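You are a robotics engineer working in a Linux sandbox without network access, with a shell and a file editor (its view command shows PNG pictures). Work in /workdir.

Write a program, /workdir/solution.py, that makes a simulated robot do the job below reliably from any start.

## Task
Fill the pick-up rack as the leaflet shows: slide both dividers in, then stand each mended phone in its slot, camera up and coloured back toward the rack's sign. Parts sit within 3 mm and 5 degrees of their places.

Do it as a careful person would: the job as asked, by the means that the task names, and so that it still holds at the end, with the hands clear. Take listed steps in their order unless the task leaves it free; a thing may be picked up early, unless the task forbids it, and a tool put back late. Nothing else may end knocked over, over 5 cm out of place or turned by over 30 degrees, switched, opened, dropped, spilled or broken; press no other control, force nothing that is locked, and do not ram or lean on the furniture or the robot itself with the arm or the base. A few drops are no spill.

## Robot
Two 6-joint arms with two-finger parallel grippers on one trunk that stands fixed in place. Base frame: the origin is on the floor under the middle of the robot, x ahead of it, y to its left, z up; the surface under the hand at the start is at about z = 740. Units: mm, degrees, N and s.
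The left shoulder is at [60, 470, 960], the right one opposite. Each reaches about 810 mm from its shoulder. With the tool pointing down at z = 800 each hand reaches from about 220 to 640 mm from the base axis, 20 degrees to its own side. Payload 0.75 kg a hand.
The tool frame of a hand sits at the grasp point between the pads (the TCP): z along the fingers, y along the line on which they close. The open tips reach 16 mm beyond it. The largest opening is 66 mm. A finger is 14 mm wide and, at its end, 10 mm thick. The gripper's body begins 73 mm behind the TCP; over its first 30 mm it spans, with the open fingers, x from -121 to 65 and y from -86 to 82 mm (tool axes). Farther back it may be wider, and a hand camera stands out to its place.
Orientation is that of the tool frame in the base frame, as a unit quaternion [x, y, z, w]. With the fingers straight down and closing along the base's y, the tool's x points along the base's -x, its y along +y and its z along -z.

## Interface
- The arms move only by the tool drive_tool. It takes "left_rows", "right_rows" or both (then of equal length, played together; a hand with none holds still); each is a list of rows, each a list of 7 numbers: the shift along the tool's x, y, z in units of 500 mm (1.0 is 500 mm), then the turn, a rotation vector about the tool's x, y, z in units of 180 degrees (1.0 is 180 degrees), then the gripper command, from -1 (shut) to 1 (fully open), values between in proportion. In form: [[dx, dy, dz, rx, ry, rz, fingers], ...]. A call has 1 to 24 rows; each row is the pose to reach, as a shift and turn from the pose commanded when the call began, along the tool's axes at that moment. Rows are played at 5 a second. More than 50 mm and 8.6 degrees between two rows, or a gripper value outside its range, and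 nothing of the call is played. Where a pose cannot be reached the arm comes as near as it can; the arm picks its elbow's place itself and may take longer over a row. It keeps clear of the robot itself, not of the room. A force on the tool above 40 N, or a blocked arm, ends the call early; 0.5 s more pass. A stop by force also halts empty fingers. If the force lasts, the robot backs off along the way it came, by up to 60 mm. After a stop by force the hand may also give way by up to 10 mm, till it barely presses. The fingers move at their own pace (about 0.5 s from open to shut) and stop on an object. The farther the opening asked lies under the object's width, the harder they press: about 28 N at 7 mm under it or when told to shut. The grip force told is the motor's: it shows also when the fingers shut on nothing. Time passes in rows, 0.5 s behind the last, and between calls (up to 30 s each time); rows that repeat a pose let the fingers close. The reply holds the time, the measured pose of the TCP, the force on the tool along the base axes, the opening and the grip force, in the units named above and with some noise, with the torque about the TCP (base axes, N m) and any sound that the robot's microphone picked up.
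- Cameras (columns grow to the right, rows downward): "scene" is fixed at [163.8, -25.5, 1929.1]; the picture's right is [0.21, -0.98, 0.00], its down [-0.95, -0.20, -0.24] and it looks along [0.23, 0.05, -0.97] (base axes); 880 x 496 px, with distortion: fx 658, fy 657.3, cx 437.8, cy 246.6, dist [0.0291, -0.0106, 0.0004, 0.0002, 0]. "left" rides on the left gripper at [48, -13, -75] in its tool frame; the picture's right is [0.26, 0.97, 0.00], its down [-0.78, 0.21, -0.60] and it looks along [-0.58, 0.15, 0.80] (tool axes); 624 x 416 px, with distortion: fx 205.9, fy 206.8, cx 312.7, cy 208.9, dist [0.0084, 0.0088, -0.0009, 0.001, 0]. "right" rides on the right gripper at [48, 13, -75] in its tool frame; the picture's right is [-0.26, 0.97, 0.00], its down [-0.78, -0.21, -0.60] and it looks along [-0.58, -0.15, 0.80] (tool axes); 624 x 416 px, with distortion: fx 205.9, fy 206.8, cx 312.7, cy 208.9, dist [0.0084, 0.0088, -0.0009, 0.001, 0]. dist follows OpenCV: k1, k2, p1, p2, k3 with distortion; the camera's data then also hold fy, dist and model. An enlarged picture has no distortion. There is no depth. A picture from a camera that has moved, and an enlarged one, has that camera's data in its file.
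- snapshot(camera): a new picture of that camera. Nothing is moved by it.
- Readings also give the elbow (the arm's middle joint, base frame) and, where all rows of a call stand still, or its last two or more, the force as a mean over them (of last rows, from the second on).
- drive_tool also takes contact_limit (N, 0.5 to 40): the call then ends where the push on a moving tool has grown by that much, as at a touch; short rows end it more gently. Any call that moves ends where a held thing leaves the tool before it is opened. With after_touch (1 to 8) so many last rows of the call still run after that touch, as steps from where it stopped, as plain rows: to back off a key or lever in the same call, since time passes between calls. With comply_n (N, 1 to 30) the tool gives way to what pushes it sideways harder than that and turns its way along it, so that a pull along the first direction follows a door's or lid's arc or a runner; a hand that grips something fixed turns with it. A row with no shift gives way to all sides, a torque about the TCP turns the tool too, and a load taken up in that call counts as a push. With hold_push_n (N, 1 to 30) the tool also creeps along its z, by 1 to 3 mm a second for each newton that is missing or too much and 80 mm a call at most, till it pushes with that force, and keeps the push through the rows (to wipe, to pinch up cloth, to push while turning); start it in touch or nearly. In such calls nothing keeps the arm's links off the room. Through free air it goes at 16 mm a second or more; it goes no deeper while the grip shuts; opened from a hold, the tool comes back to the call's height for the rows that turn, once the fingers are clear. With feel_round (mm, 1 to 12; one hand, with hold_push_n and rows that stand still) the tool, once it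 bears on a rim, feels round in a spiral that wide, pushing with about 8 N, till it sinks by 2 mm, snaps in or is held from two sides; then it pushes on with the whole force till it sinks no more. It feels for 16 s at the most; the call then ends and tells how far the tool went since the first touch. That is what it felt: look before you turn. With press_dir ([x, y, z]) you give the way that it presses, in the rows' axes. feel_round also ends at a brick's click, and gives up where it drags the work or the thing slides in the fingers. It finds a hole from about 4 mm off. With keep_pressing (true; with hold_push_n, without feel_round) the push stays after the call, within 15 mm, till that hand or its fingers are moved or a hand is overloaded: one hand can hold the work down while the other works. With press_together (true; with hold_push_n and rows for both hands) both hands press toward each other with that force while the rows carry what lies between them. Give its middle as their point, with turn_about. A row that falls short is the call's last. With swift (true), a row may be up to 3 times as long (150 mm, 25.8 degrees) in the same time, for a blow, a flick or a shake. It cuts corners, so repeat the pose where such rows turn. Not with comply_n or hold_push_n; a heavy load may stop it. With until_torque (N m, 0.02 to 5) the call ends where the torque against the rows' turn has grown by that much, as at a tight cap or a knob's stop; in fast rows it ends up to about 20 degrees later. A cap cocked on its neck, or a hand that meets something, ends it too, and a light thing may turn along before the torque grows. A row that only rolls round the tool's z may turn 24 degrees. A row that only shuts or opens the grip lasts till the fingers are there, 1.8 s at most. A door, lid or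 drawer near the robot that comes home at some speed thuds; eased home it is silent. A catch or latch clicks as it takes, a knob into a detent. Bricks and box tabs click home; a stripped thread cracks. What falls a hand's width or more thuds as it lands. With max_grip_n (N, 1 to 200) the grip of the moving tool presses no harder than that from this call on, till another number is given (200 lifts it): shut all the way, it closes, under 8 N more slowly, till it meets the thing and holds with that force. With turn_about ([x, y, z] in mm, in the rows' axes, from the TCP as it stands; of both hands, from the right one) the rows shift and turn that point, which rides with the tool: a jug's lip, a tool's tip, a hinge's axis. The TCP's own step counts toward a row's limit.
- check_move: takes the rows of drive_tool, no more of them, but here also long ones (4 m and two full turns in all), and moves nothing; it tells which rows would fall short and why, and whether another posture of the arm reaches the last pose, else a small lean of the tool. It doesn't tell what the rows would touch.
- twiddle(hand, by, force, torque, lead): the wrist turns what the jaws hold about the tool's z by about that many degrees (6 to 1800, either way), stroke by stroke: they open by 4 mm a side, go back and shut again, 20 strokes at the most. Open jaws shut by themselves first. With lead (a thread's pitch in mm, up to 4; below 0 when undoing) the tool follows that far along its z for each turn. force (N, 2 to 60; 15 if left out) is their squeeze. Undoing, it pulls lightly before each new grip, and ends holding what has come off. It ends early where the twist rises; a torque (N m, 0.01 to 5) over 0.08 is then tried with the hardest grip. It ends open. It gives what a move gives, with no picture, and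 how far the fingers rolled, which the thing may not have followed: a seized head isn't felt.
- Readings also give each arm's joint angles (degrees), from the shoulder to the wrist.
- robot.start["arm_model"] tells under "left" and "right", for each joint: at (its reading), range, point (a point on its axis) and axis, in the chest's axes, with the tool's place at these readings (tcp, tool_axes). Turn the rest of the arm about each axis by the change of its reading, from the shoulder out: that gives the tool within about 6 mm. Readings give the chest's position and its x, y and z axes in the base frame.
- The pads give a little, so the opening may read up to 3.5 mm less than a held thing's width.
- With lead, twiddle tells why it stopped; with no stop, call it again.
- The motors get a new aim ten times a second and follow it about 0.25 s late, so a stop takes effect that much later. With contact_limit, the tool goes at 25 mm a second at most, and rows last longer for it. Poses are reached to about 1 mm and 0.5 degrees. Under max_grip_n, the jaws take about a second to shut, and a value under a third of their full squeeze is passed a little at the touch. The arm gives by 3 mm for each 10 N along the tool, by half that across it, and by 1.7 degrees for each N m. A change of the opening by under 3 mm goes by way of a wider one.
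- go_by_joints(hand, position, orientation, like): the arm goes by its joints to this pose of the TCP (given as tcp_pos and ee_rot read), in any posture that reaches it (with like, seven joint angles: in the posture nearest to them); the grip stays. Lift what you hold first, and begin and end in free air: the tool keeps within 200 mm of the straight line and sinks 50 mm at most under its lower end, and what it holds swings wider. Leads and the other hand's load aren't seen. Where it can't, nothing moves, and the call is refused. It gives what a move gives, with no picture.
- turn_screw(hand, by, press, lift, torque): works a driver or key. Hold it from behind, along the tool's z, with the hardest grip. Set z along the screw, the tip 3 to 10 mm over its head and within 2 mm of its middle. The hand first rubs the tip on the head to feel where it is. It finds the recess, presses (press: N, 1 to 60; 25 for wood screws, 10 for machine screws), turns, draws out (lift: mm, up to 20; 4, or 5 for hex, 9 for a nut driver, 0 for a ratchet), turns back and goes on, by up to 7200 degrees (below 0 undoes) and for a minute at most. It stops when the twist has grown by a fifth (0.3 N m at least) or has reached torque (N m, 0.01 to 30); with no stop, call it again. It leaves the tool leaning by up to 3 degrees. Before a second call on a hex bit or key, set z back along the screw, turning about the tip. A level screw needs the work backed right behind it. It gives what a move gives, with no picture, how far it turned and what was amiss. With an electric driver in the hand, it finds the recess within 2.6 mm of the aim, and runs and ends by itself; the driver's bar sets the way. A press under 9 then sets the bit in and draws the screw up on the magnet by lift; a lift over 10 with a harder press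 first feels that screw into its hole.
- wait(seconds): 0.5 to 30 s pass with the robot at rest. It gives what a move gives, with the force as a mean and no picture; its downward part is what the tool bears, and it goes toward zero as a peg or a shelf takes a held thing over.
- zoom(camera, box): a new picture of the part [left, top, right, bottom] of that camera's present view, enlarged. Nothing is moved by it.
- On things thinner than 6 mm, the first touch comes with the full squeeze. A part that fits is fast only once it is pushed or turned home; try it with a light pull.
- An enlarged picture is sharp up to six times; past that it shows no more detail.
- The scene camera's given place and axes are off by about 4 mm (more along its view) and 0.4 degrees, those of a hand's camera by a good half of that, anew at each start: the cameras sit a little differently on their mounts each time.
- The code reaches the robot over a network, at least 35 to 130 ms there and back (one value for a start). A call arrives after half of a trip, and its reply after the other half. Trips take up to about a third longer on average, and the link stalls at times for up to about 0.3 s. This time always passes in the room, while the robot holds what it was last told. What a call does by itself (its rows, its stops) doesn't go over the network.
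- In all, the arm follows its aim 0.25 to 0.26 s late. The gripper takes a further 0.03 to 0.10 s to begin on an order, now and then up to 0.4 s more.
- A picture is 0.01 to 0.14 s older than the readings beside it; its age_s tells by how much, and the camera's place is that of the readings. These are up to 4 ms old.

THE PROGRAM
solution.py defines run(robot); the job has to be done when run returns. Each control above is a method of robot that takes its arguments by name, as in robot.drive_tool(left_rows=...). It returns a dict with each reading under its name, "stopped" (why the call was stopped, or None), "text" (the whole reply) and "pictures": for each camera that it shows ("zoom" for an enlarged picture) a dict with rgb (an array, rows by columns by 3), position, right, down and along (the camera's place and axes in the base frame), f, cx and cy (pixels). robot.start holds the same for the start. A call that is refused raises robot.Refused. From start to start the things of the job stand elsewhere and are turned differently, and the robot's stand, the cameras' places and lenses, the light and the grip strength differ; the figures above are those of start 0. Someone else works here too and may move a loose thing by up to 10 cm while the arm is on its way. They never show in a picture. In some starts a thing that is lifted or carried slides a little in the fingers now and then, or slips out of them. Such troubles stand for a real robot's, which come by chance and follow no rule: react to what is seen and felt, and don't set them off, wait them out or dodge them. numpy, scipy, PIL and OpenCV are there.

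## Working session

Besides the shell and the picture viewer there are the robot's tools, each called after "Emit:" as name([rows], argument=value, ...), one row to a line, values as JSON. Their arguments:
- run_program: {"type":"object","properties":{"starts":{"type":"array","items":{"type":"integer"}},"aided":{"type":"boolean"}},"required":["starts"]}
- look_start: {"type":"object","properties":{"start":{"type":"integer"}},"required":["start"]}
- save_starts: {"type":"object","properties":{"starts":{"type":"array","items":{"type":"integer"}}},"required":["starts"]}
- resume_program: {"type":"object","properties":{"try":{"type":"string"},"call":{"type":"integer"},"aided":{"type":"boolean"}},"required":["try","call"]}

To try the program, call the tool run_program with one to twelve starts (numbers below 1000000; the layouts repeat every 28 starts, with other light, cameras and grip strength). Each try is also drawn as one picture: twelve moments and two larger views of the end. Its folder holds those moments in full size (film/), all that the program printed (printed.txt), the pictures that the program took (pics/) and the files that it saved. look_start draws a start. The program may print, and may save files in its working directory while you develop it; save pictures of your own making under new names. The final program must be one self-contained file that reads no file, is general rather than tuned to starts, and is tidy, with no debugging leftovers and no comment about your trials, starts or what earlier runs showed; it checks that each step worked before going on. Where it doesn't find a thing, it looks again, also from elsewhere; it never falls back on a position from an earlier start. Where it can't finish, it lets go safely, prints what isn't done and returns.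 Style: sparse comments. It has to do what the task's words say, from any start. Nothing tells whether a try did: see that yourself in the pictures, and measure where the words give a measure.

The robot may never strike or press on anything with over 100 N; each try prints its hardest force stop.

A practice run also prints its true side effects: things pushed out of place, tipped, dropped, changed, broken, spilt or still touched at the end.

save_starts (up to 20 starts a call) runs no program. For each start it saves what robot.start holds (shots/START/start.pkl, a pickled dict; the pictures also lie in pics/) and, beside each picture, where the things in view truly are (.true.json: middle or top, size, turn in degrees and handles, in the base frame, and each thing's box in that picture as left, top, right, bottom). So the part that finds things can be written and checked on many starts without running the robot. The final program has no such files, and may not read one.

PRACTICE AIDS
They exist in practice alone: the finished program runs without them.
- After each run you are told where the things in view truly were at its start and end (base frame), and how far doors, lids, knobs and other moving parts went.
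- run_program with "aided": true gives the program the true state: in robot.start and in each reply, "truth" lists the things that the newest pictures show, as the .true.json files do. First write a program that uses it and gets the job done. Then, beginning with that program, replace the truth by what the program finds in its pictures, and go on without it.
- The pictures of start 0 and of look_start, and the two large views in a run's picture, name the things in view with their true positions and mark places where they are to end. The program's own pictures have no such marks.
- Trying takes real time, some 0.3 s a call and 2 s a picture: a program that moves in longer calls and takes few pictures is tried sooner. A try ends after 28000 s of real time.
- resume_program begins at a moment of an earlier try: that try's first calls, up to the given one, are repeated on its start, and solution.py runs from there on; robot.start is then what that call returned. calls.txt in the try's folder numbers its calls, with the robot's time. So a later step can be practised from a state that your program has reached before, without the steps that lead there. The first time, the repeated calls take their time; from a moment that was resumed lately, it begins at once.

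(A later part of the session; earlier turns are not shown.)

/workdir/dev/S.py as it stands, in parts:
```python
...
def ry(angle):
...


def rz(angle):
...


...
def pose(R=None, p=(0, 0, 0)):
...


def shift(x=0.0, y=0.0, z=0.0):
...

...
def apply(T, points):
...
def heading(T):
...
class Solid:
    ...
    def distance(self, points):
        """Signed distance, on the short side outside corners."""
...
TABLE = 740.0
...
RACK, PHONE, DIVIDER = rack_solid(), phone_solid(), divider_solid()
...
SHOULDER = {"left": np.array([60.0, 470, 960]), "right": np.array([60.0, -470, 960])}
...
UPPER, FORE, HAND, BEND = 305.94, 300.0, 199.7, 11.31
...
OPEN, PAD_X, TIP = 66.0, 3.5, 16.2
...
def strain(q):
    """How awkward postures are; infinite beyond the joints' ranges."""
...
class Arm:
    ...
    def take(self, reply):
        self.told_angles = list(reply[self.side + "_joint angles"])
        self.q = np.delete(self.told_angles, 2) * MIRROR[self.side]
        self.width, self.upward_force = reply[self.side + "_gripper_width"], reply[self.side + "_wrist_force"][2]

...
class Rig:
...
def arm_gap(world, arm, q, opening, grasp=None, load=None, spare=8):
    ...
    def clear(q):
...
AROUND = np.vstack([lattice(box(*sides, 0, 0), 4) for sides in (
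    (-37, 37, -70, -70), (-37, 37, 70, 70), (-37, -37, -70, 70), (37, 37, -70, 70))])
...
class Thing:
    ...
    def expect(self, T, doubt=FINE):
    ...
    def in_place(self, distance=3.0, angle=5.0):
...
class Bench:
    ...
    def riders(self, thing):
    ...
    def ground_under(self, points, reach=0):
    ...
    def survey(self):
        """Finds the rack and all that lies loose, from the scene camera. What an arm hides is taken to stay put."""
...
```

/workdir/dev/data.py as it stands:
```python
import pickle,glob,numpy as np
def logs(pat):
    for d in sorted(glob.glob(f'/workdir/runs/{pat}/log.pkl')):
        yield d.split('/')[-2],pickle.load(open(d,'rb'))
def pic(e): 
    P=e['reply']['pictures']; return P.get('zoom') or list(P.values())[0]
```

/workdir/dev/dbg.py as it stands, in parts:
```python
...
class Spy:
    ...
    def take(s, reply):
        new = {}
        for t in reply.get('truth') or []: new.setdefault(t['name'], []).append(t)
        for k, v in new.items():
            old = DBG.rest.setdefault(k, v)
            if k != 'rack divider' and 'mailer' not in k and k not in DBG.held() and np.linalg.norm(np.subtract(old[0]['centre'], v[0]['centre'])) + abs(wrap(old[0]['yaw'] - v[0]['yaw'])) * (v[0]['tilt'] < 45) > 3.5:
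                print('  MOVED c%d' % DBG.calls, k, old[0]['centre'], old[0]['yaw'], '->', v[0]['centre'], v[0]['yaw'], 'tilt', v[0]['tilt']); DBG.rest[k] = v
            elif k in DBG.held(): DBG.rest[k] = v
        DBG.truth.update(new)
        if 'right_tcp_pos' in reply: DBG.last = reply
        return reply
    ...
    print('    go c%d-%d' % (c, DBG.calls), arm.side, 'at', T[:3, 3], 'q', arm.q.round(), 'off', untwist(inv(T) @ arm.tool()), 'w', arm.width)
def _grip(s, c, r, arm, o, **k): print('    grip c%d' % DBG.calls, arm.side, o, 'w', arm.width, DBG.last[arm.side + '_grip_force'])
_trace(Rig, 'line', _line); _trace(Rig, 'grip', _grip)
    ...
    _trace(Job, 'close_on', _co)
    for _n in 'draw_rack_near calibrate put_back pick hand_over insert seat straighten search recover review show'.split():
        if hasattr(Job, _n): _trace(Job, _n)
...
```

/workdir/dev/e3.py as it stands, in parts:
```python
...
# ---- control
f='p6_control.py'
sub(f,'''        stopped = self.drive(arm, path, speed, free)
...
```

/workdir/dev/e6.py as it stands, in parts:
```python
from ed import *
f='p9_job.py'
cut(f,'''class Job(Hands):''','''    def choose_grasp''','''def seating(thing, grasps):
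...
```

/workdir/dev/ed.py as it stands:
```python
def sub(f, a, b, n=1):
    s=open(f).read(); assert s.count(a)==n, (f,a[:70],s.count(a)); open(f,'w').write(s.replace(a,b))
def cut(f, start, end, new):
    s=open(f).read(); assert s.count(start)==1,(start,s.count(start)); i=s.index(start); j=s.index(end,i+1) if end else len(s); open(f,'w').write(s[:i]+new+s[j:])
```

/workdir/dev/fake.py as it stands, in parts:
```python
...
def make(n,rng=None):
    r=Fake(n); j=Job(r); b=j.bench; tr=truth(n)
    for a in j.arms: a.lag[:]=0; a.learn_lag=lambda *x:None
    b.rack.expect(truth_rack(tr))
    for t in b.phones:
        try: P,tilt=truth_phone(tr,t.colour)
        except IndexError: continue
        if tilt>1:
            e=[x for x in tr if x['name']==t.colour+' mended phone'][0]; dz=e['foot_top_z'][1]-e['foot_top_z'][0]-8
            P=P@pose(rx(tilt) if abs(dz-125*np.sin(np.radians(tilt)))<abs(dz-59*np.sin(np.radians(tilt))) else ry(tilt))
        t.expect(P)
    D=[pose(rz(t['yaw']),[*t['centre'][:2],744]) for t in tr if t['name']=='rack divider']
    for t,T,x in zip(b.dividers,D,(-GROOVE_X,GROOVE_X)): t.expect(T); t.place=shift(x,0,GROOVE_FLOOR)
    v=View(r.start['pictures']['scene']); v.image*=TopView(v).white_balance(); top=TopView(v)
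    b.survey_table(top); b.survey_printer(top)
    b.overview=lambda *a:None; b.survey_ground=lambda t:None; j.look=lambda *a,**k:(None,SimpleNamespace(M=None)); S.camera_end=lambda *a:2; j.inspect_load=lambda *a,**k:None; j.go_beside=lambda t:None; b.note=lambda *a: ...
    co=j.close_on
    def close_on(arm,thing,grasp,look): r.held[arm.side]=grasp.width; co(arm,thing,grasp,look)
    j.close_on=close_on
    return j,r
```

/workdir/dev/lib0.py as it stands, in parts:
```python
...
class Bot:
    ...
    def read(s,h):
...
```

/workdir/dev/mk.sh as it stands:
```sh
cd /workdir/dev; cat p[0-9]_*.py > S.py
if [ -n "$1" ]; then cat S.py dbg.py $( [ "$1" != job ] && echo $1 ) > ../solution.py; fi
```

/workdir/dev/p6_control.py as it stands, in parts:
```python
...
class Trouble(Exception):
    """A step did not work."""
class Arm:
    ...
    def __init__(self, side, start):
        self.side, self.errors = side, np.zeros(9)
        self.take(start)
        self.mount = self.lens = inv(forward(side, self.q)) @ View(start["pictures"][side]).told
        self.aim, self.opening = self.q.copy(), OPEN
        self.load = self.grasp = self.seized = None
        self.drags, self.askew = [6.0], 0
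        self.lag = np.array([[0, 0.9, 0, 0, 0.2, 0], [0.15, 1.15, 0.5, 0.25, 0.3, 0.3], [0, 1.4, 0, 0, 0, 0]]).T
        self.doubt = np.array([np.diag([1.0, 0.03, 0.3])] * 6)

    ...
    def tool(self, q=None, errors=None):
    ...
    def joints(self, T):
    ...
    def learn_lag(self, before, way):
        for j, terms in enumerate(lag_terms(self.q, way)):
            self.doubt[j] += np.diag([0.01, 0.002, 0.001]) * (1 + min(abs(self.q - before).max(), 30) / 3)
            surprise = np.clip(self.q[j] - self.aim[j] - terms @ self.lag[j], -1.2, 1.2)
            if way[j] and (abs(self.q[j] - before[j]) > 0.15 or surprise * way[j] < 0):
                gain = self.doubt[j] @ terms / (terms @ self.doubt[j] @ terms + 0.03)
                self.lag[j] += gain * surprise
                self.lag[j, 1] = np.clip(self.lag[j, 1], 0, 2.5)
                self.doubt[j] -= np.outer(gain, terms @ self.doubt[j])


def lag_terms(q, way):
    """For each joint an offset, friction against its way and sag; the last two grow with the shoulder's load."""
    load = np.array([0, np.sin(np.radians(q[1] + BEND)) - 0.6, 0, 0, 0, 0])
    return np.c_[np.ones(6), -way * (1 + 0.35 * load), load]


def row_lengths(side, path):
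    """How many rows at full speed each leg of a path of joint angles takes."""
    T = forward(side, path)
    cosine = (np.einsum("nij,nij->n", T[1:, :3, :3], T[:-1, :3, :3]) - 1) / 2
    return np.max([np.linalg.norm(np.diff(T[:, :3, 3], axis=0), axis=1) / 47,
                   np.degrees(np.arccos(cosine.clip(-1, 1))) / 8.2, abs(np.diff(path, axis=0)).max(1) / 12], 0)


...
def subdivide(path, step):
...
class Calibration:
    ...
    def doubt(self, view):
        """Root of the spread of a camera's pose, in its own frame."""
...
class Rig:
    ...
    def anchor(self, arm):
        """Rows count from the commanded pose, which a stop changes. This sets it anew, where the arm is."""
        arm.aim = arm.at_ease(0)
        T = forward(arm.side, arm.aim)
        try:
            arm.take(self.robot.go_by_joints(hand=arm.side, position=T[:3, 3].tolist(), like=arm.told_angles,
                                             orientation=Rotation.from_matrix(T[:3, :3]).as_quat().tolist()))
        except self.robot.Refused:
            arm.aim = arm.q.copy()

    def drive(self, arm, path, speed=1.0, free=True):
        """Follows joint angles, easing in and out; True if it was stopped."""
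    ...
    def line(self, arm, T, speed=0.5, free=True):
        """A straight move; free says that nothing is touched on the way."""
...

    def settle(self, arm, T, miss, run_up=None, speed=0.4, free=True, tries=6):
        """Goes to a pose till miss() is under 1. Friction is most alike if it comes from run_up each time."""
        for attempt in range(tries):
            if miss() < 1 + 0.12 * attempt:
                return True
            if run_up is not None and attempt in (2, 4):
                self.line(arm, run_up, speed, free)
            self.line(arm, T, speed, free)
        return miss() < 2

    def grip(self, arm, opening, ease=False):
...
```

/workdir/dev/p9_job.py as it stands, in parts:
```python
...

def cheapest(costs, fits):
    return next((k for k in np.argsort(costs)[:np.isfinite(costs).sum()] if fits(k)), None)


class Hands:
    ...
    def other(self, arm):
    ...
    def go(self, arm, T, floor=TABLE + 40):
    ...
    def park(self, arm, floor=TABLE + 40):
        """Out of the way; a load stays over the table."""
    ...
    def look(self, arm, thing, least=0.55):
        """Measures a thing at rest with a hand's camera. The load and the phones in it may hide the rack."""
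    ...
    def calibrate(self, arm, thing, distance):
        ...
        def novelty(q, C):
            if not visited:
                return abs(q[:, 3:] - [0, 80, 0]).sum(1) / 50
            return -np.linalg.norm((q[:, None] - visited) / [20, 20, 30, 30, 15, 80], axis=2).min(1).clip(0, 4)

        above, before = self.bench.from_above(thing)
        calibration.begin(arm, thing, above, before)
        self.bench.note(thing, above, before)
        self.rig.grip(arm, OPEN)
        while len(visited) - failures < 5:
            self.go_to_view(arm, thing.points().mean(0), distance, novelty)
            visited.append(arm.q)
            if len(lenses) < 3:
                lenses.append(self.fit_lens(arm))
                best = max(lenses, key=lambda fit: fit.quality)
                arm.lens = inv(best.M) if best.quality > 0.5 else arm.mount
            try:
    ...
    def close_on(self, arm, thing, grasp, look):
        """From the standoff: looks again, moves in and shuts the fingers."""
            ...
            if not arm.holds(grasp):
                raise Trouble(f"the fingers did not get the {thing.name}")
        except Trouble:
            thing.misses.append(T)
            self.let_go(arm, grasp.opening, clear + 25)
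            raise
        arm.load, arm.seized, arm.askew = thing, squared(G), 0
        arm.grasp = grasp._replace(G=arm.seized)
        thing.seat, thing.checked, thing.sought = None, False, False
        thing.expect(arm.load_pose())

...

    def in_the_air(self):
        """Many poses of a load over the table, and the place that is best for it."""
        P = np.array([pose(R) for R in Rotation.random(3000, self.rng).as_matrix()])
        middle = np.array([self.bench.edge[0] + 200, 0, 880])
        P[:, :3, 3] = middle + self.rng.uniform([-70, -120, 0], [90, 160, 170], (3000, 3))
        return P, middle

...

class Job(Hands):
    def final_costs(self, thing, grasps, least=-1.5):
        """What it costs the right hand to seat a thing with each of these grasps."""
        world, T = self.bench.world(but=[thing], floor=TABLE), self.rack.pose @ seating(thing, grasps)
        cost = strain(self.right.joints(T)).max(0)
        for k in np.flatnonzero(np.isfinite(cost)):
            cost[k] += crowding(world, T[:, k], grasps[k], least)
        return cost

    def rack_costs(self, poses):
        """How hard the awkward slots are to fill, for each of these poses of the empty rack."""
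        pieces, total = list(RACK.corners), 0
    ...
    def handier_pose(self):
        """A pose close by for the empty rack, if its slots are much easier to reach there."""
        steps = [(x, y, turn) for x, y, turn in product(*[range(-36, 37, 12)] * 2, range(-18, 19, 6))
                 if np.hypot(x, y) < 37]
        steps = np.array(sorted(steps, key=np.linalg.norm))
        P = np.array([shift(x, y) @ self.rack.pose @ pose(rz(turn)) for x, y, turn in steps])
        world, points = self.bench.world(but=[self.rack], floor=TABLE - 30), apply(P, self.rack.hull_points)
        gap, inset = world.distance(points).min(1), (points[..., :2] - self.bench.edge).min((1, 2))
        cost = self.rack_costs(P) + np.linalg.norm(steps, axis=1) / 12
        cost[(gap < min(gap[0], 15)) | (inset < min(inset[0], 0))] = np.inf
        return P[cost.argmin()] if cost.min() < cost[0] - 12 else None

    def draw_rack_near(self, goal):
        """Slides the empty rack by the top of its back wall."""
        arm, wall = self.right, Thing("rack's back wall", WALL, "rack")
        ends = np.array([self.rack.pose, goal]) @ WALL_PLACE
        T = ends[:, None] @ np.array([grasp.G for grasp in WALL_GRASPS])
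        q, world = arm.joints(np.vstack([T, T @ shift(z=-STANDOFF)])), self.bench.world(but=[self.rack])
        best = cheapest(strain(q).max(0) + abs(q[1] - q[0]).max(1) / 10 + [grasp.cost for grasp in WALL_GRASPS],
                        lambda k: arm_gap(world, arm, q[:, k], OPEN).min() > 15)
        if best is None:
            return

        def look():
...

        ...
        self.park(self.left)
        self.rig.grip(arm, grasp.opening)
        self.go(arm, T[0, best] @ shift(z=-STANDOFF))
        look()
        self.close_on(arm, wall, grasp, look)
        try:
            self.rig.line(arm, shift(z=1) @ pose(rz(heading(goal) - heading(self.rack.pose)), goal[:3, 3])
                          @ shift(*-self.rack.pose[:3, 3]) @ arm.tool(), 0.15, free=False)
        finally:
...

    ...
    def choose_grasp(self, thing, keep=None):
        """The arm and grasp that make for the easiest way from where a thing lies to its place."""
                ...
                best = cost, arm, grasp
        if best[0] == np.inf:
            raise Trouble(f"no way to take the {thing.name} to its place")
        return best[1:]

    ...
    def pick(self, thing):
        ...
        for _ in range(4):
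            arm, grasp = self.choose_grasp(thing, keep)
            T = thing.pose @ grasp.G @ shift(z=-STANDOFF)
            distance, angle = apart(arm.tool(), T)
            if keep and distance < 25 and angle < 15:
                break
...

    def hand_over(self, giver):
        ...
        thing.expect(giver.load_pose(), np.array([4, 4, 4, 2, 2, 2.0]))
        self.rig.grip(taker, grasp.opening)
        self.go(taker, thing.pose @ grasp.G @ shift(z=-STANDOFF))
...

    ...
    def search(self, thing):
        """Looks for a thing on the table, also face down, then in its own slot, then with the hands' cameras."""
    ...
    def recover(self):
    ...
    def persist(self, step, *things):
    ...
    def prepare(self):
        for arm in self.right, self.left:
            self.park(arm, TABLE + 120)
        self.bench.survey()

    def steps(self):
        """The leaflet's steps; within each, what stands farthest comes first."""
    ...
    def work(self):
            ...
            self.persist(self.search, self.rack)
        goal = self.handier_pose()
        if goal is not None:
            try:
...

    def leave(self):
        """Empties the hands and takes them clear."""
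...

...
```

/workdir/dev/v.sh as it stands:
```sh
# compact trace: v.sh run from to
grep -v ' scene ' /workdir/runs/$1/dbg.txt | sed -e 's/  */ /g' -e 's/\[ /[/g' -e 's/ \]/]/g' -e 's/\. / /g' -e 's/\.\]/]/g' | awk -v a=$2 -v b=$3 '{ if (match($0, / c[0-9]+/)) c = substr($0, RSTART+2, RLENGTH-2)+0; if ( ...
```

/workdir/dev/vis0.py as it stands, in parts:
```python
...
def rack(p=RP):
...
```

```bash
cd /workdir/dev; cat > e7.py <<'E'
from ed import *
f='p6_control.py'
sub(f,'''        self.lag = np.array([[0, 0.9, 0, 0, 0.2, 0], [0.15, 1.15, 0.5, 0.25, 0.3, 0.3], [0, 1.4, 0, 0, 0, 0]]).T
        self.doubt = np.array([np.diag([1.0, 0.03, 0.3])] * 6)''','''        self.lag = np.c_[[0, 1.55, 0.3, 0, 0, 0], [0.19, 1.15, 0.46, 0.2, 0.24, 0.22], [0, 1.1, 0, 0.35, 0.27, 0]]
        self.doubt = np.array([np.diag([0.1, 0.02, 0.05])] * 6)''')
sub(f,'np.diag([0.01, 0.002, 0.001]) * (1','np.diag([0.001, 0.0002, 0.0001]) * (1')
sub(f,'terms @ self.doubt[j] @ terms + 0.03)','terms @ self.doubt[j] @ terms + 0.06)')
cut(f,'def lag_terms(q, way):','def row_lengths','''def lag_terms(q, way):
    """For each joint an offset, friction against its way, and sag under the weight that it bears."""
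    angles = np.radians([q[1] + BEND, q[1] + q[2], q[3], q[4]])
    (upper, fore, roll, bend), cosines = np.sin(angles), np.cos(angles)
    weight = np.array([0, upper + 0.85 * fore - 1.4, 0, -fore * roll * bend,
                       fore * cosines[2] * cosines[3] + cosines[1] * bend, 0])
    return np.c_[np.ones(6), -way * (1 + weight * [0, 0.5, 0, 0, 0, 0]), weight]


''')
sub(f,'''        """Rows count from the commanded pose, which a stop changes. This sets it anew, where the arm is."""''','''        """Rows count from the commanded pose, which is unknown at first and after a stop. This sets it anew."""''')
f='p9_job.py'
sub(f,'self.rig.grip(arm, OPEN)','arm.opening = OPEN')
sub(f,'self.rig.grip(arm, grasp.opening)','arm.opening = grasp.opening',3)
sub(f,'self.rig.grip(taker, grasp.opening)','taker.opening = grasp.opening')
sub(f,'''        for arm in self.right, self.left:
            self.park(arm, TABLE + 120)''','''        for arm in self.right, self.left:
            self.rig.anchor(arm)
            self.park(arm, TABLE + 120)''')
sub('fake.py','''    held={}''','''    def go_by_joints(s,hand,position,orientation,like): s.T[hand]=pose(Rotation.from_quat(orientation).as_matrix(),position); return s.state
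    held={}''')
sub('fake.py','a.lag[:]=0;','a.lag[:]=0; j.rig.anchor(a);')
sub('dbg.py','def _grip(s, c, r, arm, o, **k)','def _grip(s, c, r, arm, o, *a, **k)')
E
python3 e7.py; sh mk.sh job; python3 t17.py 0 8
```

```text
0 slide [-36.   0. -18.] 0 0 1 1 1 1 1 1 1 1 1 rows 2283 calls 327 cpu 29
8 slide [-24. -12. -18.] 0 0 1 1 1 1 1 1 2 1 2 rows 2330 calls 340 cpu 30
```

```bash
cd /workdir/dev; cat > e8.py <<'E'
from ed import *
f='p9_job.py'
sub(f,'''    def in_the_air(self):''','''    def drag(self, thing):
        """Presses shut fingertips on a phone that is too far off or hemmed in, and draws it nearer and clear."""
        arm = min(self.arms, key=lambda arm: np.linalg.norm(thing.pose[:3, 3] - SHOULDER[arm.side]))
        world, out = self.bench.world(but=[thing], floor=TABLE - 30), thing.pose[:3, 3] - SHOULDER[arm.side]
        moves = np.array([pose(p=rz(angle)[0] * length) for angle in range(0, 360, 15) for length in (30, 55)])
        start, P = thing.pose, moves @ thing.pose
        gaps = np.array([world.distance(apply((start + share * (P - start)), thing.hull_points)).min(1)
                         for share in (0, 0.3, 0.6, 1)])
        cost = np.linalg.norm(P[:, :3, 3] - SHOULDER[arm.side], axis=1).clip(620) / 3 + (20 - gaps[-1]).clip(0)
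        cost[(gaps[1:].min(0) < np.minimum(gaps[0] - 1, 4)) | (P[:, :2, 3] < self.bench.edge + 60).any(1)] = np.inf
        move = moves[np.argmin(cost + self.rng.uniform(0, 4, len(cost)))]
        options = np.array(list(product((0, 15, -15, 30, -30, 45, -45), (10, 20, 30, 40, 48))))
        T = np.array([pose(rz(np.degrees(np.arctan2(out[1], out[0]))) @ ry(180 - tilt),
                           apply(start, [0, y, 0]) + [0, 0, 4]) @ shift(-PAD_X - 4, 0, -TIP) for y, tilt in options])
        q = arm.joints(np.array([T, shift(z=50) @ T, move @ T]))
        best = cheapest(strain(q).max(0) + abs(options).sum(1) / 10,
                        lambda k: arm_gap(world, arm, q[:, k], 0).min() > 0)
        if best is None or cost.min() == np.inf:
            raise Trouble(f"the {thing.name} is out of reach")
        self.park(self.other(arm))
        arm.opening = 0
        self.go(arm, shift(z=50) @ T[best])
        self.look(arm, thing)
        T = shift(*(thing.pose - start)[:3, 3]) @ T[best]
        thing.expect(None)
        try:
            self.rig.line(arm, shift(z=5) @ T, 0.3)
            self.rig.stroke(arm, [shift(z=-PRESS) @ T, shift(z=-PRESS) @ move @ T])
        finally:
            self.rig.line(arm, shift(z=55) @ arm.tool(), 0.3, free=False)

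    def in_the_air(self):''')
sub(f,'''

def cheapest(''','''PRESS = 22.0


def cheapest(''')
sub('p6_control.py','''    def settle(self, arm, T, miss''','''    def stroke(self, arm, poses):
        """Aims at poses beyond a surface, so that the soft arm presses on it as it moves along."""
        self.drive(arm, subdivide(arm.joints(np.array(poses)), 1), 0.15, free=False)

    def settle(self, arm, T, miss''')
sub('dbg.py',"draw_rack_near calibrate","drag draw_rack_near calibrate")
E
python3 e8.py; cat > x7.py <<'E'


def experiment(robot):
    j = Job(robot)
    j.prepare()
    for arm in j.right, j.left:
        j.persist(j.calibrate_on_best, arm)
    j.bench.survey()
    goal = j.handier_pose()
    if goal is not None:
        R0 = j.rack.pose
        print('goal', goal[:3, 3], heading(goal), 'from', R0[:3, 3], heading(R0))
        j.draw_rack_near(goal)
        print('now', j.rack.pose[:3, 3], heading(j.rack.pose))
    far = sorted([t for t in j.bench.phones if t.pose is not None], key=lambda t: -min(np.linalg.norm(t.pose[:3, 3] - s) for s in SHOULDER.values()))
    for t in far[:2] + [min(far, key=lambda t: t.pose[2, 3])]:
        for k in range(2):
            try:
                P = t.pose; j.drag(t); j.search(t); print(t.name, P[:3, 3], round(heading(P)), '->', t.pose[:3, 3], round(heading(t.pose)))
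            except Trouble as e:
                print('trouble', e); j.recover()
E
sh mk.sh x7.py; grep -n "^PRESS" -B2 -A3 p9_job.py
```

```text
5-PARK = {"left": pose(rz(45) @ ry(180), (290, 700, 1030)), "right": pose(rz(-45) @ ry(180), (290, -700, 1030))}
6-CARRY = {"left": [-48, 18, 78, 0, 84], "right": [62, 35, 55, 0, 85]}
7:PRESS = 22.0
8-
9-
10-def cheapest(costs, fits):
```

Emit:
run_program(starts=[0,11,8], aided=true)

```text
start 0: the program ran to its end; ended at 122 s after 87 calls; force stops 0; side effects: none; picture: runs/020_start0/film.png
truly, at the start (base frame, mm): pick-up rack middle [576.0, -218.0, 788.0], turned 83.0 degrees; rack divider middle [350.0, -47.0, 796.0], turned -76.0 degrees; rack divider middle [360.0, -85.0, 796.0], turned -76.0 degrees; white mended phone middle [344.0, 251.0, 755.0], turned -89.0 degrees; blue mended phone middle [592.0, 277.0, 755.0], turned 87.0 degrees; orange mended phone middle [341.0, 71.0, 755.0], turned -90.0 degrees; green mended phone middle [591.0, 97.0, 755.0], turned -92.0 degrees; pink mended phone middle [295.0, 369.0, 754.0], turned 180.0 degrees; black mended phone middle [679.0, 368.0, 751.0], turned -83.0 degrees; red mended phone middle [342.0, 161.0, 755.0], turned 90.0 degrees; yellow mended phone middle [592.0, 187.0, 755.0], turned -92.0 degrees; purple mended phone middle [591.0, 7.0, 755.0], turned -88.0 degrees; mailer right front ear middle [317.0, 755.0, 741.0], turned to -0.0 degrees (shut 90.0, open 0.0); mailer right wall top middle [405.0, 708.0, 741.0], turned to 0.0 degrees (shut 90.0, open 0.0); mailer right outer wall middle [405.0, 744.0, 741.0], turned to -0.0 degrees (shut 90.0, open 0.0); mailer right inner wall middle [405.0, 673.0, 741.0], turned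 to 0.0 degrees (shut 90.0, open 0.0)
truly, at the end (base frame, mm): pick-up rack middle [499.0, -189.0, 788.0], turned 64.0 degrees; rack divider middle [350.0, -47.0, 796.0], turned -76.0 degrees; rack divider middle [360.0, -85.0, 796.0], turned -76.0 degrees; white mended phone middle [344.0, 251.0, 755.0], turned -89.0 degrees; blue mended phone middle [592.0, 277.0, 755.0], turned 87.0 degrees; orange mended phone middle [341.0, 71.0, 755.0], turned -90.0 degrees; green mended phone middle [591.0, 97.0, 755.0], turned -92.0 degrees; pink mended phone middle [295.0, 369.0, 754.0], turned 180.0 degrees; black mended phone middle [679.0, 368.0, 751.0], turned -83.0 degrees; red mended phone middle [342.0, 161.0, 755.0], turned 90.0 degrees; yellow mended phone middle [592.0, 187.0, 755.0], turned -92.0 degrees; purple mended phone middle [591.0, 7.0, 755.0], turned -88.0 degrees; divider stand middle [355.0, -68.0, 752.0], turned -76.0 degrees; mailer right front ear middle [317.0, 755.0, 741.0], turned to -0.0 degrees (shut 90.0, open 0.0); mailer right wall top middle [405.0, 708.0, 741.0], turned to 0.0 degrees (shut 90.0, open 0.0); mailer right inner wall middle [405.0, 673.0, 741.0], turned to 0.0 degrees (shut 90.0, open 0.0)
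truly, parts that move: mailer right front ear turns from 90 (shut) to 0 (open) degrees: -0 at the start, -0 to -0 on the way, -0 at the end; mailer right wall top turns from 90 (shut) to 0 (open) degrees: 0 at the start, 0 to 0 on the way, 0 at the end; mailer right outer wall turns from 90 (shut) to 0 (open) degrees: -0 at the start, -0 to -0 on the way, -0 at the end; mailer right inner wall turns from 90 (shut) to 0 (open) degrees: 0 at the start, 0 to 0 on the way, 0 at the end
goal [ 542.7 -213.4  739.5] 64.77977344525902 from [ 578.7 -213.4  739.5] 82.77978679164883
Traceback (most recent call last):
<run_path>.Trouble: the rack is not where it was
calls 87 real 169 sim 122.2

start 11: the program ran to its end; ended at 199 s after 124 calls; force stops 0; side effects: none; picture: runs/020_start11/film.png
truly, at the start (base frame, mm): pick-up rack middle [561.0, -438.0, 788.0], turned -16.0 degrees; rack divider middle [386.0, -198.0, 796.0], turned -83.0 degrees; rack divider middle [391.0, -237.0, 796.0], turned -83.0 degrees; white mended phone middle [383.0, 135.0, 755.0], turned -85.0 degrees; blue mended phone middle [631.0, 30.0, 755.0], turned 75.0 degrees; orange mended phone middle [392.0, -45.0, 755.0], turned -86.0 degrees; green mended phone middle [594.0, -146.0, 755.0], turned -104.0 degrees; pink mended phone middle [379.0, 224.0, 755.0], turned -85.0 degrees; black mended phone middle [649.0, 118.0, 755.0], turned 75.0 degrees; red mended phone middle [387.0, 45.0, 755.0], turned 94.0 degrees; yellow mended phone middle [613.0, -58.0, 755.0], turned -104.0 degrees; purple mended phone middle [576.0, -234.0, 755.0], turned -100.0 degrees; divider stand middle [388.0, -219.0, 752.0], turned -83.0 degrees; short phone mat middle [385.0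, 90.0, 745.0], turned -87.0 degrees; charger middle [378.0, 334.0, 750.0], turned -94.0 degrees
truly, at the end (base frame, mm): pick-up rack middle [561.0, -438.0, 788.0], turned -16.0 degrees; rack divider middle [386.0, -198.0, 796.0], turned -83.0 degrees; rack divider middle [391.0, -237.0, 796.0], turned -83.0 degrees; white mended phone middle [383.0, 135.0, 755.0], turned -85.0 degrees; blue mended phone middle [537.0, 67.0, 750.0], turned 60.0 degrees; orange mended phone middle [392.0, -45.0, 755.0], turned -86.0 degrees; green mended phone middle [594.0, -146.0, 755.0], turned -104.0 degrees; pink mended phone middle [379.0, 224.0, 755.0], turned -85.0 degrees; black mended phone middle [649.0, 118.0, 755.0], turned 75.0 degrees; red mended phone middle [387.0, 45.0, 755.0], turned 94.0 degrees; yellow mended phone middle [572.0, -46.0, 755.0], turned -102.0 degrees; purple mended phone middle [576.0, -234.0, 755.0], turned -100.0 degrees; mailer front wall middle [366.0, 725.0, 741.0], turned to 0.0 degrees (shut 90.0, open 0.0); mailer right front ear middle [367.0, 605.0, 741.0], turned to -0.0 degrees (shut 90.0, open 0.0); mailer middle [455.0, 725.0, 741.0], turned -90.0 degrees; mailer left front ear middle [367.0, 845.0, 741.0], turned to -0.0 degrees (shut 90.0, open 0.0)
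truly, parts that move: mailer front wall turns from 90 (shut) to 0 (open) degrees: 0 at the start, 0 to 0 on the way, 0 at the end; mailer right front ear turns from 90 (shut) to 0 (open) degrees: -0 at the start, -0 to -0 on the way, -0 at the end; mailer left front ear turns from 90 (shut) to 0 (open) degrees: -0 at the start, -0 to -0 on the way, -0 at the end; mailer right inner wall turns from 90 (shut) to 0 (open) degrees: 0 at the start, 0 to 0 on the way, 0 at the end; mailer right lid wing turns from 90 (shut) to 0 (open) degrees: 0 at the start, 0 to 0 on the way, 0 at the end
blue phone [630.3  35.4 753. ] 76 -> [590.6  46.2 753. ] 77
blue phone [590.6  46.2 753. ] 77 -> [548.   54.3 753. ] 71
yellow phone [612.4 -53.2 753. ] -103 -> [596.8 -52.8 753. ] -103
yellow phone [596.8 -52.8 753. ] -103 -> [571.3 -41.5 753. ] -101
blue phone [548.   54.3 753. ] 71 -> [543.3  60.2 753. ] 64
blue phone [543.3  60.2 753. ] 64 -> [534.5  68.6 753. ] 60
calls 124 real 227 sim 198.6

start 8: the program ran to its end; ended at 212 s after 148 calls; force stops 2, the hardest at 40 N; side effects: none; picture: runs/020_start8/film.png
truly, at the start (base frame, mm): pick-up rack middle [591.0, -259.0, 788.0], turned 59.0 degrees; rack divider middle [370.0, -54.0, 796.0], turned -88.0 degrees; rack divider middle [372.0, -94.0, 796.0], turned -88.0 degrees; white mended phone middle [378.0, 198.0, 755.0], turned -88.0 degrees; blue mended phone middle [543.0, 223.0, 755.0], turned 83.0 degrees; orange mended phone middle [378.0, 18.0, 755.0], turned -89.0 degrees; green mended phone middle [532.0, 43.0, 755.0], turned -96.0 degrees; pink mended phone middle [352.0, 322.0, 752.0], turned 99.0 degrees; black mended phone middle [563.0, 343.0, 752.0], turned 77.0 degrees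; red mended phone middle [338.0, -241.0, 744.0], turned -83.0 degrees; yellow mended phone middle [537.0, 133.0, 755.0], turned -96.0 degrees; purple mended phone middle [526.0, -46.0, 755.0], turned -92.0 degrees; short phone mat middle [378.0, 153.0, 745.0], turned -90.0 degrees; divider stand middle [371.0, -75.0, 752.0], turned -88.0 degrees; long phone mat middle [537.0, 133.0, 745.0], turned -94.0 degrees; charger middle [328.0, 434.0, 750.0], turned -94.0 degrees
truly, at the end (base frame, mm): pick-up rack middle [554.0, -261.0, 788.0], turned 54.0 degrees; rack divider middle [370.0, -54.0, 796.0], turned -88.0 degrees; rack divider middle [372.0, -94.0, 796.0], turned -88.0 degrees; white mended phone middle [378.0, 198.0, 755.0], turned -88.0 degrees; blue mended phone middle [543.0, 223.0, 755.0], turned 83.0 degrees; orange mended phone middle [378.0, 18.0, 755.0], turned -89.0 degrees; green mended phone middle [536.0, 46.0, 755.0], turned -95.0 degrees; pink mended phone middle [352.0, 322.0, 752.0], turned 99.0 degrees; black mended phone middle [563.0, 343.0, 752.0], turned 78.0 degrees; red mended phone middle [362.0, -223.0, 744.0], turned -84.0 degrees; yellow mended phone middle [537.0, 133.0, 755.0], turned -96.0 degrees; purple mended phone middle [525.0, -49.0, 755.0], turned -92.0 degrees; mailer right front ear middle [317.0, 705.0, 741.0], turned to -0.0 degrees (shut 90.0, open 0.0); mailer right outer wall middle [405.0, 694.0, 741.0], turned to -0.0 degrees (shut 90.0, open 0.0); mailer right wall top middle [405.0, 658.0, 741.0], turned to 0.0 degrees (shut 90.0, open 0.0); mailer front wall middle [316.0, 825.0, 741.0], turned to 0.0 degrees (shut 90.0, open 0.0)
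truly, parts that move: mailer right front ear turns from 90 (shut) to 0 (open) degrees: -0 at the start, -0 to -0 on the way, -0 at the end; mailer right outer wall turns from 90 (shut) to 0 (open) degrees: -0 at the start, -0 to -0 on the way, -0 at the end; mailer right wall top turns from 90 (shut) to 0 (open) degrees: 0 at the start, 0 to 0 on the way, 0 at the end; mailer front wall turns from 90 (shut) to 0 (open) degrees: 0 at the start, 0 to 0 on the way, 0 at the end
goal [ 549.5 -259.9  740.6] 53.19568180206787 from [ 585.5 -259.9  740.6] 59.195678636412595
now [ 549.3 -262.1  740.2] 54.08486808750942
green phone [527.6  41.3 753. ] -96 -> [525.5  46.3 753. ] -95
green phone [525.5  46.3 753. ] -95 -> [531.8  43.6 753. ] -95
trouble the purple phone is out of reach
purple phone [522.2 -48.3 753. ] -92 -> [520.6 -50.6 753. ] -92
red phone [ 333.7 -242.2  744. ] -84 -> [ 345.3 -231.5  753. ] -84
red phone [ 345.3 -231.5  753. ] -84 -> [ 355.1 -220.9  753. ] -85
calls 148 real 268 sim 211.3
```

```bash
cd /workdir/dev; sh mk.sh job; for s in 0; do sed -n '/draw_rack_near/,$p' ../runs/020_start$s/dbg.txt | sed -e 's/  */ /g' | cut -c1-170 | head -32; done; echo; sed -n '/> drag/,$p' ../runs/020_start11/dbg.txt | grep -v ' scene ' | sed -e 's/  */ /g' | cut -c1-150 | head -24; echo;  sed -n '/> drag/,$p' ../runs/020_start8/dbg.txt | grep -v ' scene ' | sed -e 's/  */ /g' | cut -c1-150 | head -24
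```

```text
 > draw_rack_near 85 t 101.4 
 MOVED c86 pick-up rack [576.0, -218.0, 788.0] 83.0 -> [516.0, -196.0, 788.0] 68.0 tilt 0
 go c85-86 right at [ 526.6 -210.7 908.8] q [ 29. 40. 60. -2. 82. 124.] off [-0.3 -0.4 1.5 -0.1 0.2 0.2] w 29.9
 MOVED c87 pick-up rack [516.0, -196.0, 788.0] 68.0 -> [503.0, -192.0, 788.0] 64.0 tilt 0
 f075 c87 right rack q 0.10 n 306 d [-3.3 -6.4 -0.2 -0.2 0.1 0.1] err [ 81.4 -25.5 0.3] yaw 18.9 (tilt 0/0)
 f076 c87 right rack q 0.09 n 807 d [15.6 6.8 0.5 -0.2 -0.1 -9. ] err [70.7 -5.3 1. ] yaw 9.8 (tilt 0/0)
Traceback (most recent call last):
 File "solution.py", line 2331, in run
 try: (experiment if 'experiment' in globals() else _run)(Spy(robot))
 ~~~~~~~~~~~~~~~~~~~~~~~~~~~~~~~~~~~~~~~~~~~~~~~~~~~^^^^^^^^^^^^
 File "solution.py", line 2350, in experiment
 j.draw_rack_near(goal)
 ~~~~~~~~~~~~~~~~^^^^^^
 File "solution.py", line 2300, in g
 r = f(s, *a, **k)
 File "solution.py", line 1806, in draw_rack_near
 look()
 ~~~~^^
 File "solution.py", line 1799, in look
 self.look(arm, self.rack, 0.45)
 ~~~~~~~~~^^^^^^^^^^^^^^^^^^^^^^
 File "solution.py", line 1516, in look
 raise Trouble(f"the {thing.name} is not where it was")
<run_path>.Trouble: the rack is not where it was

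 > drag 73 t 75.4 blue phone
 go c73-75 left at [585.5 47.5 824.7] q [-41. 57. 47. 5. 43. -3.] off [ 0.2 -0.8 0.8 -0.2 -0. 0.3] w 0.0
 f059 c76 left blue phone q 0.92 n 115 col 0.3 plain 0.93 end 2.54 d [ 0. -0.9 1.6 -0.3 -1.2 0.3] err [ 0.2 5.2 -0.4] yaw 0.9 (tilt 1/0)
 line c77 left off [ 1.2 0.1 1.2 0. -0. -0. ] F [ 7. -6.2 4.7] w 0.0
 MOVED c78 blue mended phone [631.0, 30.0, 755.0] 75.0 -> [592.0, 41.0, 756.0] 76.0 tilt 11
 line c79 left off [-0.6 -1.3 0.3 0.1 0.1 -0. ] F [ 8.6 -7. -6.8] w 0.0
 > search 79 t 103.7 blue phone
 go c79-80 left at [ 290. 700. 1030.] q [ 44. -6. 103. 3. 81. -0.] off [ 0.1 -0.1 -1.4 0.2 0.1 0.2] w 0.0
blue phone [630.3 35.4 753. ] 76 -> [590.6 46.2 753. ] 77
 > drag 82 t 108.8 blue phone
 go c82-84 left at [574.7 50.6 824.8] q [-41. 54. 53. 4. 40. -1.] off [-0.1 1.2 0.3 0.1 0. -0. ] w 0.0
 f061 c85 left blue phone q 0.94 n 106 col 0.2 plain 0.98 end 2.31 d [ 0.5 -0.6 0.5 -0.4 -1.4 0.1] err [-0.7 5.6 -1.5] yaw 1.0 (tilt 1/0)
 line c86 left off [ 1.4 -0.3 0.9 0.1 0.2 0. ] F [ 5.4 -3.8 4.2] w 0.0
 MOVED c87 blue mended phone [592.0, 41.0, 756.0] 76.0 -> [551.0, 52.0, 751.0] 71.0 tilt 6
 line c88 left off [ 0.8 -4.3 1. 0.5 0. 0.2] F [-2.3 3.1 -8.5] w 0.0
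 > search 88 t 123.0 blue phone
 go c88-89 left at [ 290. 700. 1030.] q [ 43. -7. 104. 3. 81. -0.] off [ 0.5 0.4 -1. -0.1 -0.1 0. ] w 0.0
blue phone [590.6 46.2 753. ] 77 -> [548. 54.3 753. ] 71
 > drag 91 t 128.1 yellow phone
 go c91-93 right at [608.7 -56. 824.2] q [37. 56. 54. -2. 32. 2.] off [ 0.3 -0.4 1.4 -0. 0.3 -0.1] w 0.0
 f063 c94 right yellow phone q 0.92 n 140 col 0.4 plain 0.99 end 3.54 d [ 0.6 -0. -0.8 0.2 0.2 -0.2] err [-0.7 4.2 -2.8] yaw 0.5 (tilt 0/0)
 line c95 right off [-1. -0.2 -1.1 0. -0.2 0.2] F [3.9 2.2 4.9] w 0.0
 MOVED c96 yellow mended phone [613.0, -58.0, 755.0] -104.0 -> [598.0, -57.0, 755.0] -104.0 tilt 0
 line c97 right off [ 2.9 8.1 0.9 -0.5 0.3 -0.2] F [11.5 8.9 -7.9] w 0.0

 > drag 92 t 111.6 green phone
 go c92-93 left at [526.4 42.3 824.8] q [-41. 47. 67. -2. 37. -3.] off [ 1.6 -0.8 0.6 0.2 0.2 -0.3] w 0.0
 f070 c94 left green phone q 0.90 n 126 col 0.1 plain 0.90 end 2.47 d [ 2.4 2.1 -2.8 -0. -0.2 -0.5] err [-2.6 -4.4 -4.8] yaw -0.1 (tilt 1/0)
 line c95 left off [ 1. -0.7 0.5 0.1 0.3 -0. ] F [-16.2 13.7 5.1] w 0.0
 MOVED c96 green mended phone [532.0, 43.0, 755.0] -96.0 -> [530.0, 48.0, 755.0] -95.0 tilt 0
 line c97 left off [ 0.6 4.2 0.9 -0.2 0.4 -0.3] F [-2.8 2. -8.8] w 0.0
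 > search 97 t 131.9 green phone
 go c97-98 left at [ 290. 700. 1030.] q [ 46. -6. 102. -2. 84. -4.] off [-0.8 0.2 -0. -0. 0.1 -0. ] w 0.0
green phone [527.6 41.3 753. ] -96 -> [525.5 46.3 753. ] -95
 > drag 100 t 136.7 green phone
 go c100-101 left at [524.3 47.4 824.8] q [-41. 46. 68. -2. 36. -3.] off [-0.3 -1. 0.9 -0. 0. 0.2] w 0.0
 f072 c102 left green phone q 0.90 n 124 col 0.1 plain 0.91 end 2.84 d [ 2.4 1.9 -3.2 -0.2 -0.2 -0.4] err [-1.9 -5.3 -5.2] yaw -0.6 (tilt 1/0)
 line c103 left off [ 0.9 -0.5 -0.6 0.1 0.3 -0. ] F [-15.3 12.5 5.8] w 0.0
 MOVED c104 green mended phone [530.0, 48.0, 755.0] -95.0 -> [535.0, 45.0, 755.0] -95.0 tilt 0
 line c105 left off [ 0.1 14.7 0.1 -0.6 -0.2 -1. ] F [-3.8 2.1 -8.2] w 0.0
 > search 105 t 148.7 green phone
 go c105-106 left at [ 290. 700. 1030.] q [ 46. -6. 102. -2. 84. -4.] off [-0.6 1.1 0.5 -0.1 0. -0.1] w 0.0
green phone [525.5 46.3 753. ] -95 -> [531.8 43.6 753. ] -95
 > drag 108 t 153.7 purple phone
trouble the purple phone is out of reach
 > recover 108 t 153.7
 > drag 121 t 153.7 purple phone
 go c121-123 right at [525.5 -45.2 824.3] q [43. 62. 32. -0. 73. -2.] off [-1.8 0.4 -4.7 0.3 -0.6 -0.1] w 0.1
 f089 c124 right purple phone q 0.93 n 107 col 0.2 plain 0.98 end 1.92 d [-1.9 -0.3 0.4 1.4 -3.7 -0. ] err [-4.1 -0.4 -1.6] yaw 0.3 (tilt 2/0)
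```

```bash
cd /workdir/dev; python3 - <<'E'
import pickle,numpy as np,re
from dv import *
np.set_printoptions(suppress=True,precision=1,linewidth=200)
for s in 11,8:
    L={e['call']:e for e in pickle.load(open(f'/workdir/runs/020_start{s}/log.pkl','rb')) if 'reply' in e}
    txt=open(f'/workdir/runs/020_start{s}/dbg.txt').read().split('> drag')[1:]
    for t in txt:
        m=re.findall(r'line c(\d+) (\w+)',t)
        if len(m)<2: continue
        a,b,h=int(m[0][0]),int(m[1][0]),m[0][1]; p=L[a]['reply']; cs=[c for c in L if a<c<b]; e=L[cs[-1]]; r=e['reply']
        R=Rotation.from_quat(p[h+'_ee_rot']).as_matrix()
        mv=re.findall(r'MOVED.*?(\[.*?\]).*?(\[.*?\])',t)
        print(s,a,'cmd',R@np.array(L[cs[0]]['args'][h+'_rows'][-1][:3])*500,len(cs),'went',np.subtract(r[h+'_tcp_pos'],p[h+'_tcp_pos']),'F',r[h+'_wrist_force'],r['stopped'],'phone',[np.subtract(eval(y),eval(x)) for x,y in mv[:1]])
E
```

```text
11 77 cmd [-51.1   5.1   0.3] 1 went [-48.5   8.2 -12.7] F [20.4, -16.0, -2.6] None phone [array([-39.,  11.,   1.])]
11 86 cmd [-49.2   7.9  -0.8] 1 went [-45.6   8.5  -8.8] F [17.3, -15.2, -1.8] None phone [array([-41.,  11.,  -5.])]
11 95 cmd [-49.    5.   -1.3] 1 went [-43.3   2.2  -6.6] F [19.4, 12.6, 0.4] None phone [array([-15.,   1.,   0.])]
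11 103 cmd [-53.8  21.4  -4.8] 1 went [-46.   18.7  -6. ] F [16.5, 14.3, -2.5] None phone [array([-26.,  11.,   1.])]
11 111 cmd [-15.4  15.2  -1.4] 1 went [-12.2  11.4  -1.8] F [16.6, -16.4, 1.0] None phone [array([-5.,  6.,  0.])]
11 119 cmd [-16.2  15.   -2.7] 1 went [-12.7  14.   -4.6] F [17.5, -17.3, 2.8] None phone [array([-8.,  7., -1.])]
8 95 cmd [-9.8 26.7 -6.6] 1 went [-6.2 16.1 -0.6] F [14.9, -15.5, 3.7] None phone [array([-2.,  5.,  0.])]
8 103 cmd [ 31.3   4.6 -27.6] 1 went [ 29.  -15.9  -1.6] F [-23.3, 11.9, 16.8] None phone [array([ 5., -3.,  0.])]
8 125 cmd [ -6.2 -20.2   6.8] 1 went [ -9.9 -12.6   0.8] F [19.7, 20.7, 3.8] None phone []
8 133 cmd [ -7.8 -24.1 -15.3] 1 went [10.7  8.4 -0.5] F [-7.1, -6.8, 2.6] stopped in row 7 (right hand): the force on the tool passed its limit at 40 N (the readings are from after the stop); the commanded pose is now the measured one phone [array([14.,  8.,  0.])]
8 142 cmd [-14.3  60.7 -23.1] 1 went [ 9.8 12.  -3.3] F [8.1, 6.8, -1.4] stopped in row 6 (right hand): the force on the tool passed its limit at 40 N (the readings are from after the stop); the commanded pose is now the measured one phone [array([10., 11.,  0.])]
```

```bash
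cd /workdir/dev; cat > e9.py <<'E'
from ed import *
f='p9_job.py'
cut(f,'''        moves = np.array([pose(p=rz(angle)[0] * length)''','''        options = np.array(list(product((0, 15''','''        bearing, start = np.degrees(np.arctan2(out[1], out[0])), thing.pose
        moves = np.array([pose(p=-length * rz(bearing + angle)[:, 0])
                          for angle in range(-75, 76, 15) for length in (30, 50)])
        P = moves @ start
        gaps = np.array([world.distance(apply(start + share * (P - start), thing.hull_points)).min(1)
                         for share in (0, 0.3, 0.6, 1)])
        cost = np.linalg.norm(P[:, :3, 3] - SHOULDER[arm.side], axis=1).clip(620) / 3 + (20 - gaps[-1]).clip(0)
        cost += 20 * (self.bench.ground_under(apply(P, AROUND)) > TABLE).mean(1)
        cost[(gaps[1:].min(0) < np.minimum(gaps[0] - 3, 2)) | (P[:, :2, 3] < self.bench.edge + 50).any(1)] = np.inf
        move = moves[np.argmin(cost + self.rng.uniform(0, 4, len(cost)))]
''')
sub(f,'''        T = np.array([pose(rz(np.degrees(np.arctan2(out[1], out[0]))) @ ry(180 - tilt),
                           apply(start, [0, y, 0]) + [0, 0, 4]) @ shift(-PAD_X - 4, 0, -TIP) for y, tilt in options])
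''','''        T = np.array([pose(rz(bearing) @ ry(180 - tilt), apply(start, [0, y, 0]) + [0, 0, 4]) for y, tilt in options])
        T = T @ shift(-PAD_X - 4, 0, -TIP)
''')
sub(f,'''        thing.expect(None)
        try:
            self.rig.line(arm, shift(z=5) @ T, 0.3)
            self.rig.stroke(arm, [shift(z=-PRESS) @ T, shift(z=-PRESS) @ move @ T])
''','''        thing.expect(None)
        try:
            self.rig.line(arm, shift(z=5) @ T, 0.3)
            # Aimed this far below the surface, the soft arm presses with about 10 N.
            self.rig.drive(arm, subdivide(arm.joints(shift(z=-22) @ np.array([T, move @ T])), 1), 0.15, free=False)
''')
sub(f,'PRESS = 22.0\n','')
cut('p6_control.py','    def stroke(self','    def settle(self','')
sub(f,'''        options = np.array(list(product((0, 15, -15, 30''','''        thing.misses = []
        options = np.array(list(product((0, 15, -15, 30''')
sub(f,'''        if best[0] == np.inf:
            raise Trouble(f"no way to take the {thing.name} to its place")
''','''        if best[0] == np.inf and (divider or to_go["left"].min() == np.inf):
            raise Trouble(f"no way to take the {thing.name} to its place")
''')
sub(f,'''            arm, grasp = self.choose_grasp(thing, keep)
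''','''            arm, grasp = self.choose_grasp(thing, keep)
            if thing.solid is PHONE and (arm is None or len(thing.misses) > 3):
                return self.drag(thing)
''')
sub(f,'''        thing.seat, thing.checked, thing.sought = None, False, False
''','''        thing.seat, thing.checked, thing.sought, thing.misses = None, False, False, []
''')
sub(f,'''        world, points = self.bench.world(but=[self.rack], floor=TABLE - 30), apply(P, self.rack.hull_points)
''','''        world = self.bench.world(but=[self.rack] + self.bench.riders(self.rack), floor=TABLE - 30)
        points = apply(P, self.rack.hull_points)
''')
sub(f,'''    def draw_rack_near(self, goal):
        """Slides the empty rack by the top of its back wall."""
''','''    def draw_rack_near(self):
        """Slides the rack by the top of its back wall: once at most, and only while it holds no phone."""
        if self.drawn or any(phone.seat is not None for phone in self.bench.phones):
            return
        goal = self.handier_pose()
        if goal is None:
            return
''')
sub(f,'arm_gap(world, arm, q[:, k], OPEN).min() > 15)\n        if best is None:\n            return','arm_gap(world, arm, q[::2, k], 30).min() > 10)\n        if best is None:\n            return')
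sub(f,'''        self.close_on(arm, wall, grasp, look)
''','''        self.close_on(arm, wall, grasp, look)
        self.drawn = True
''')
sub(f,'''class Job(Hands):
''','''class Job(Hands):
    drawn = False

''')
cut(f,'''        goal = self.handier_pose()
        if goal is not None:''','''    def leave(self):''','''        for number in 2 * [0, 1, 2, 3]:
            self.attempt(self.draw_rack_near)
            for thing in 3 * self.steps()[number]:
                if not thing.in_place(2.7, 4.5):
                    self.attempt(self.place, thing)
            if not all(divider.checked for divider in self.bench.dividers):
                raise Trouble("the dividers are not in")

    def attempt(self, step, *things):
        try:
            self.persist(step, *things)
        except Trouble as trouble:
            print(f"Leaving it for now: {trouble}.")
            self.leave()

''')
sub('t17.py','j.draw_rack_near(goal)','j.draw_rack_near()')
E
python3 e9.py; sh mk.sh job; (python3 t17.py 0 11 > a.txt 2>&1 & python3 t17.py 8 2 > b.txt 2>&1; wait); cat a.txt b.txt
```

```text
0 slide [-36.   0. -18.] 0 0 1 1 1 1 1 1 1 1 1 rows 2283 calls 327 cpu 40
11 0 0 1 3 1 3 1 2 2 2 1 rows 2613 calls 381 cpu 45
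8 slide [-24. -12. -18.] 0 0 1 1 1 1 1 1 2 1 2 rows 2330 calls 340 cpu 39
2 0 0 2 1E 1 1 1 3 2 2 1 rows 2374 calls 360 cpu 48
```

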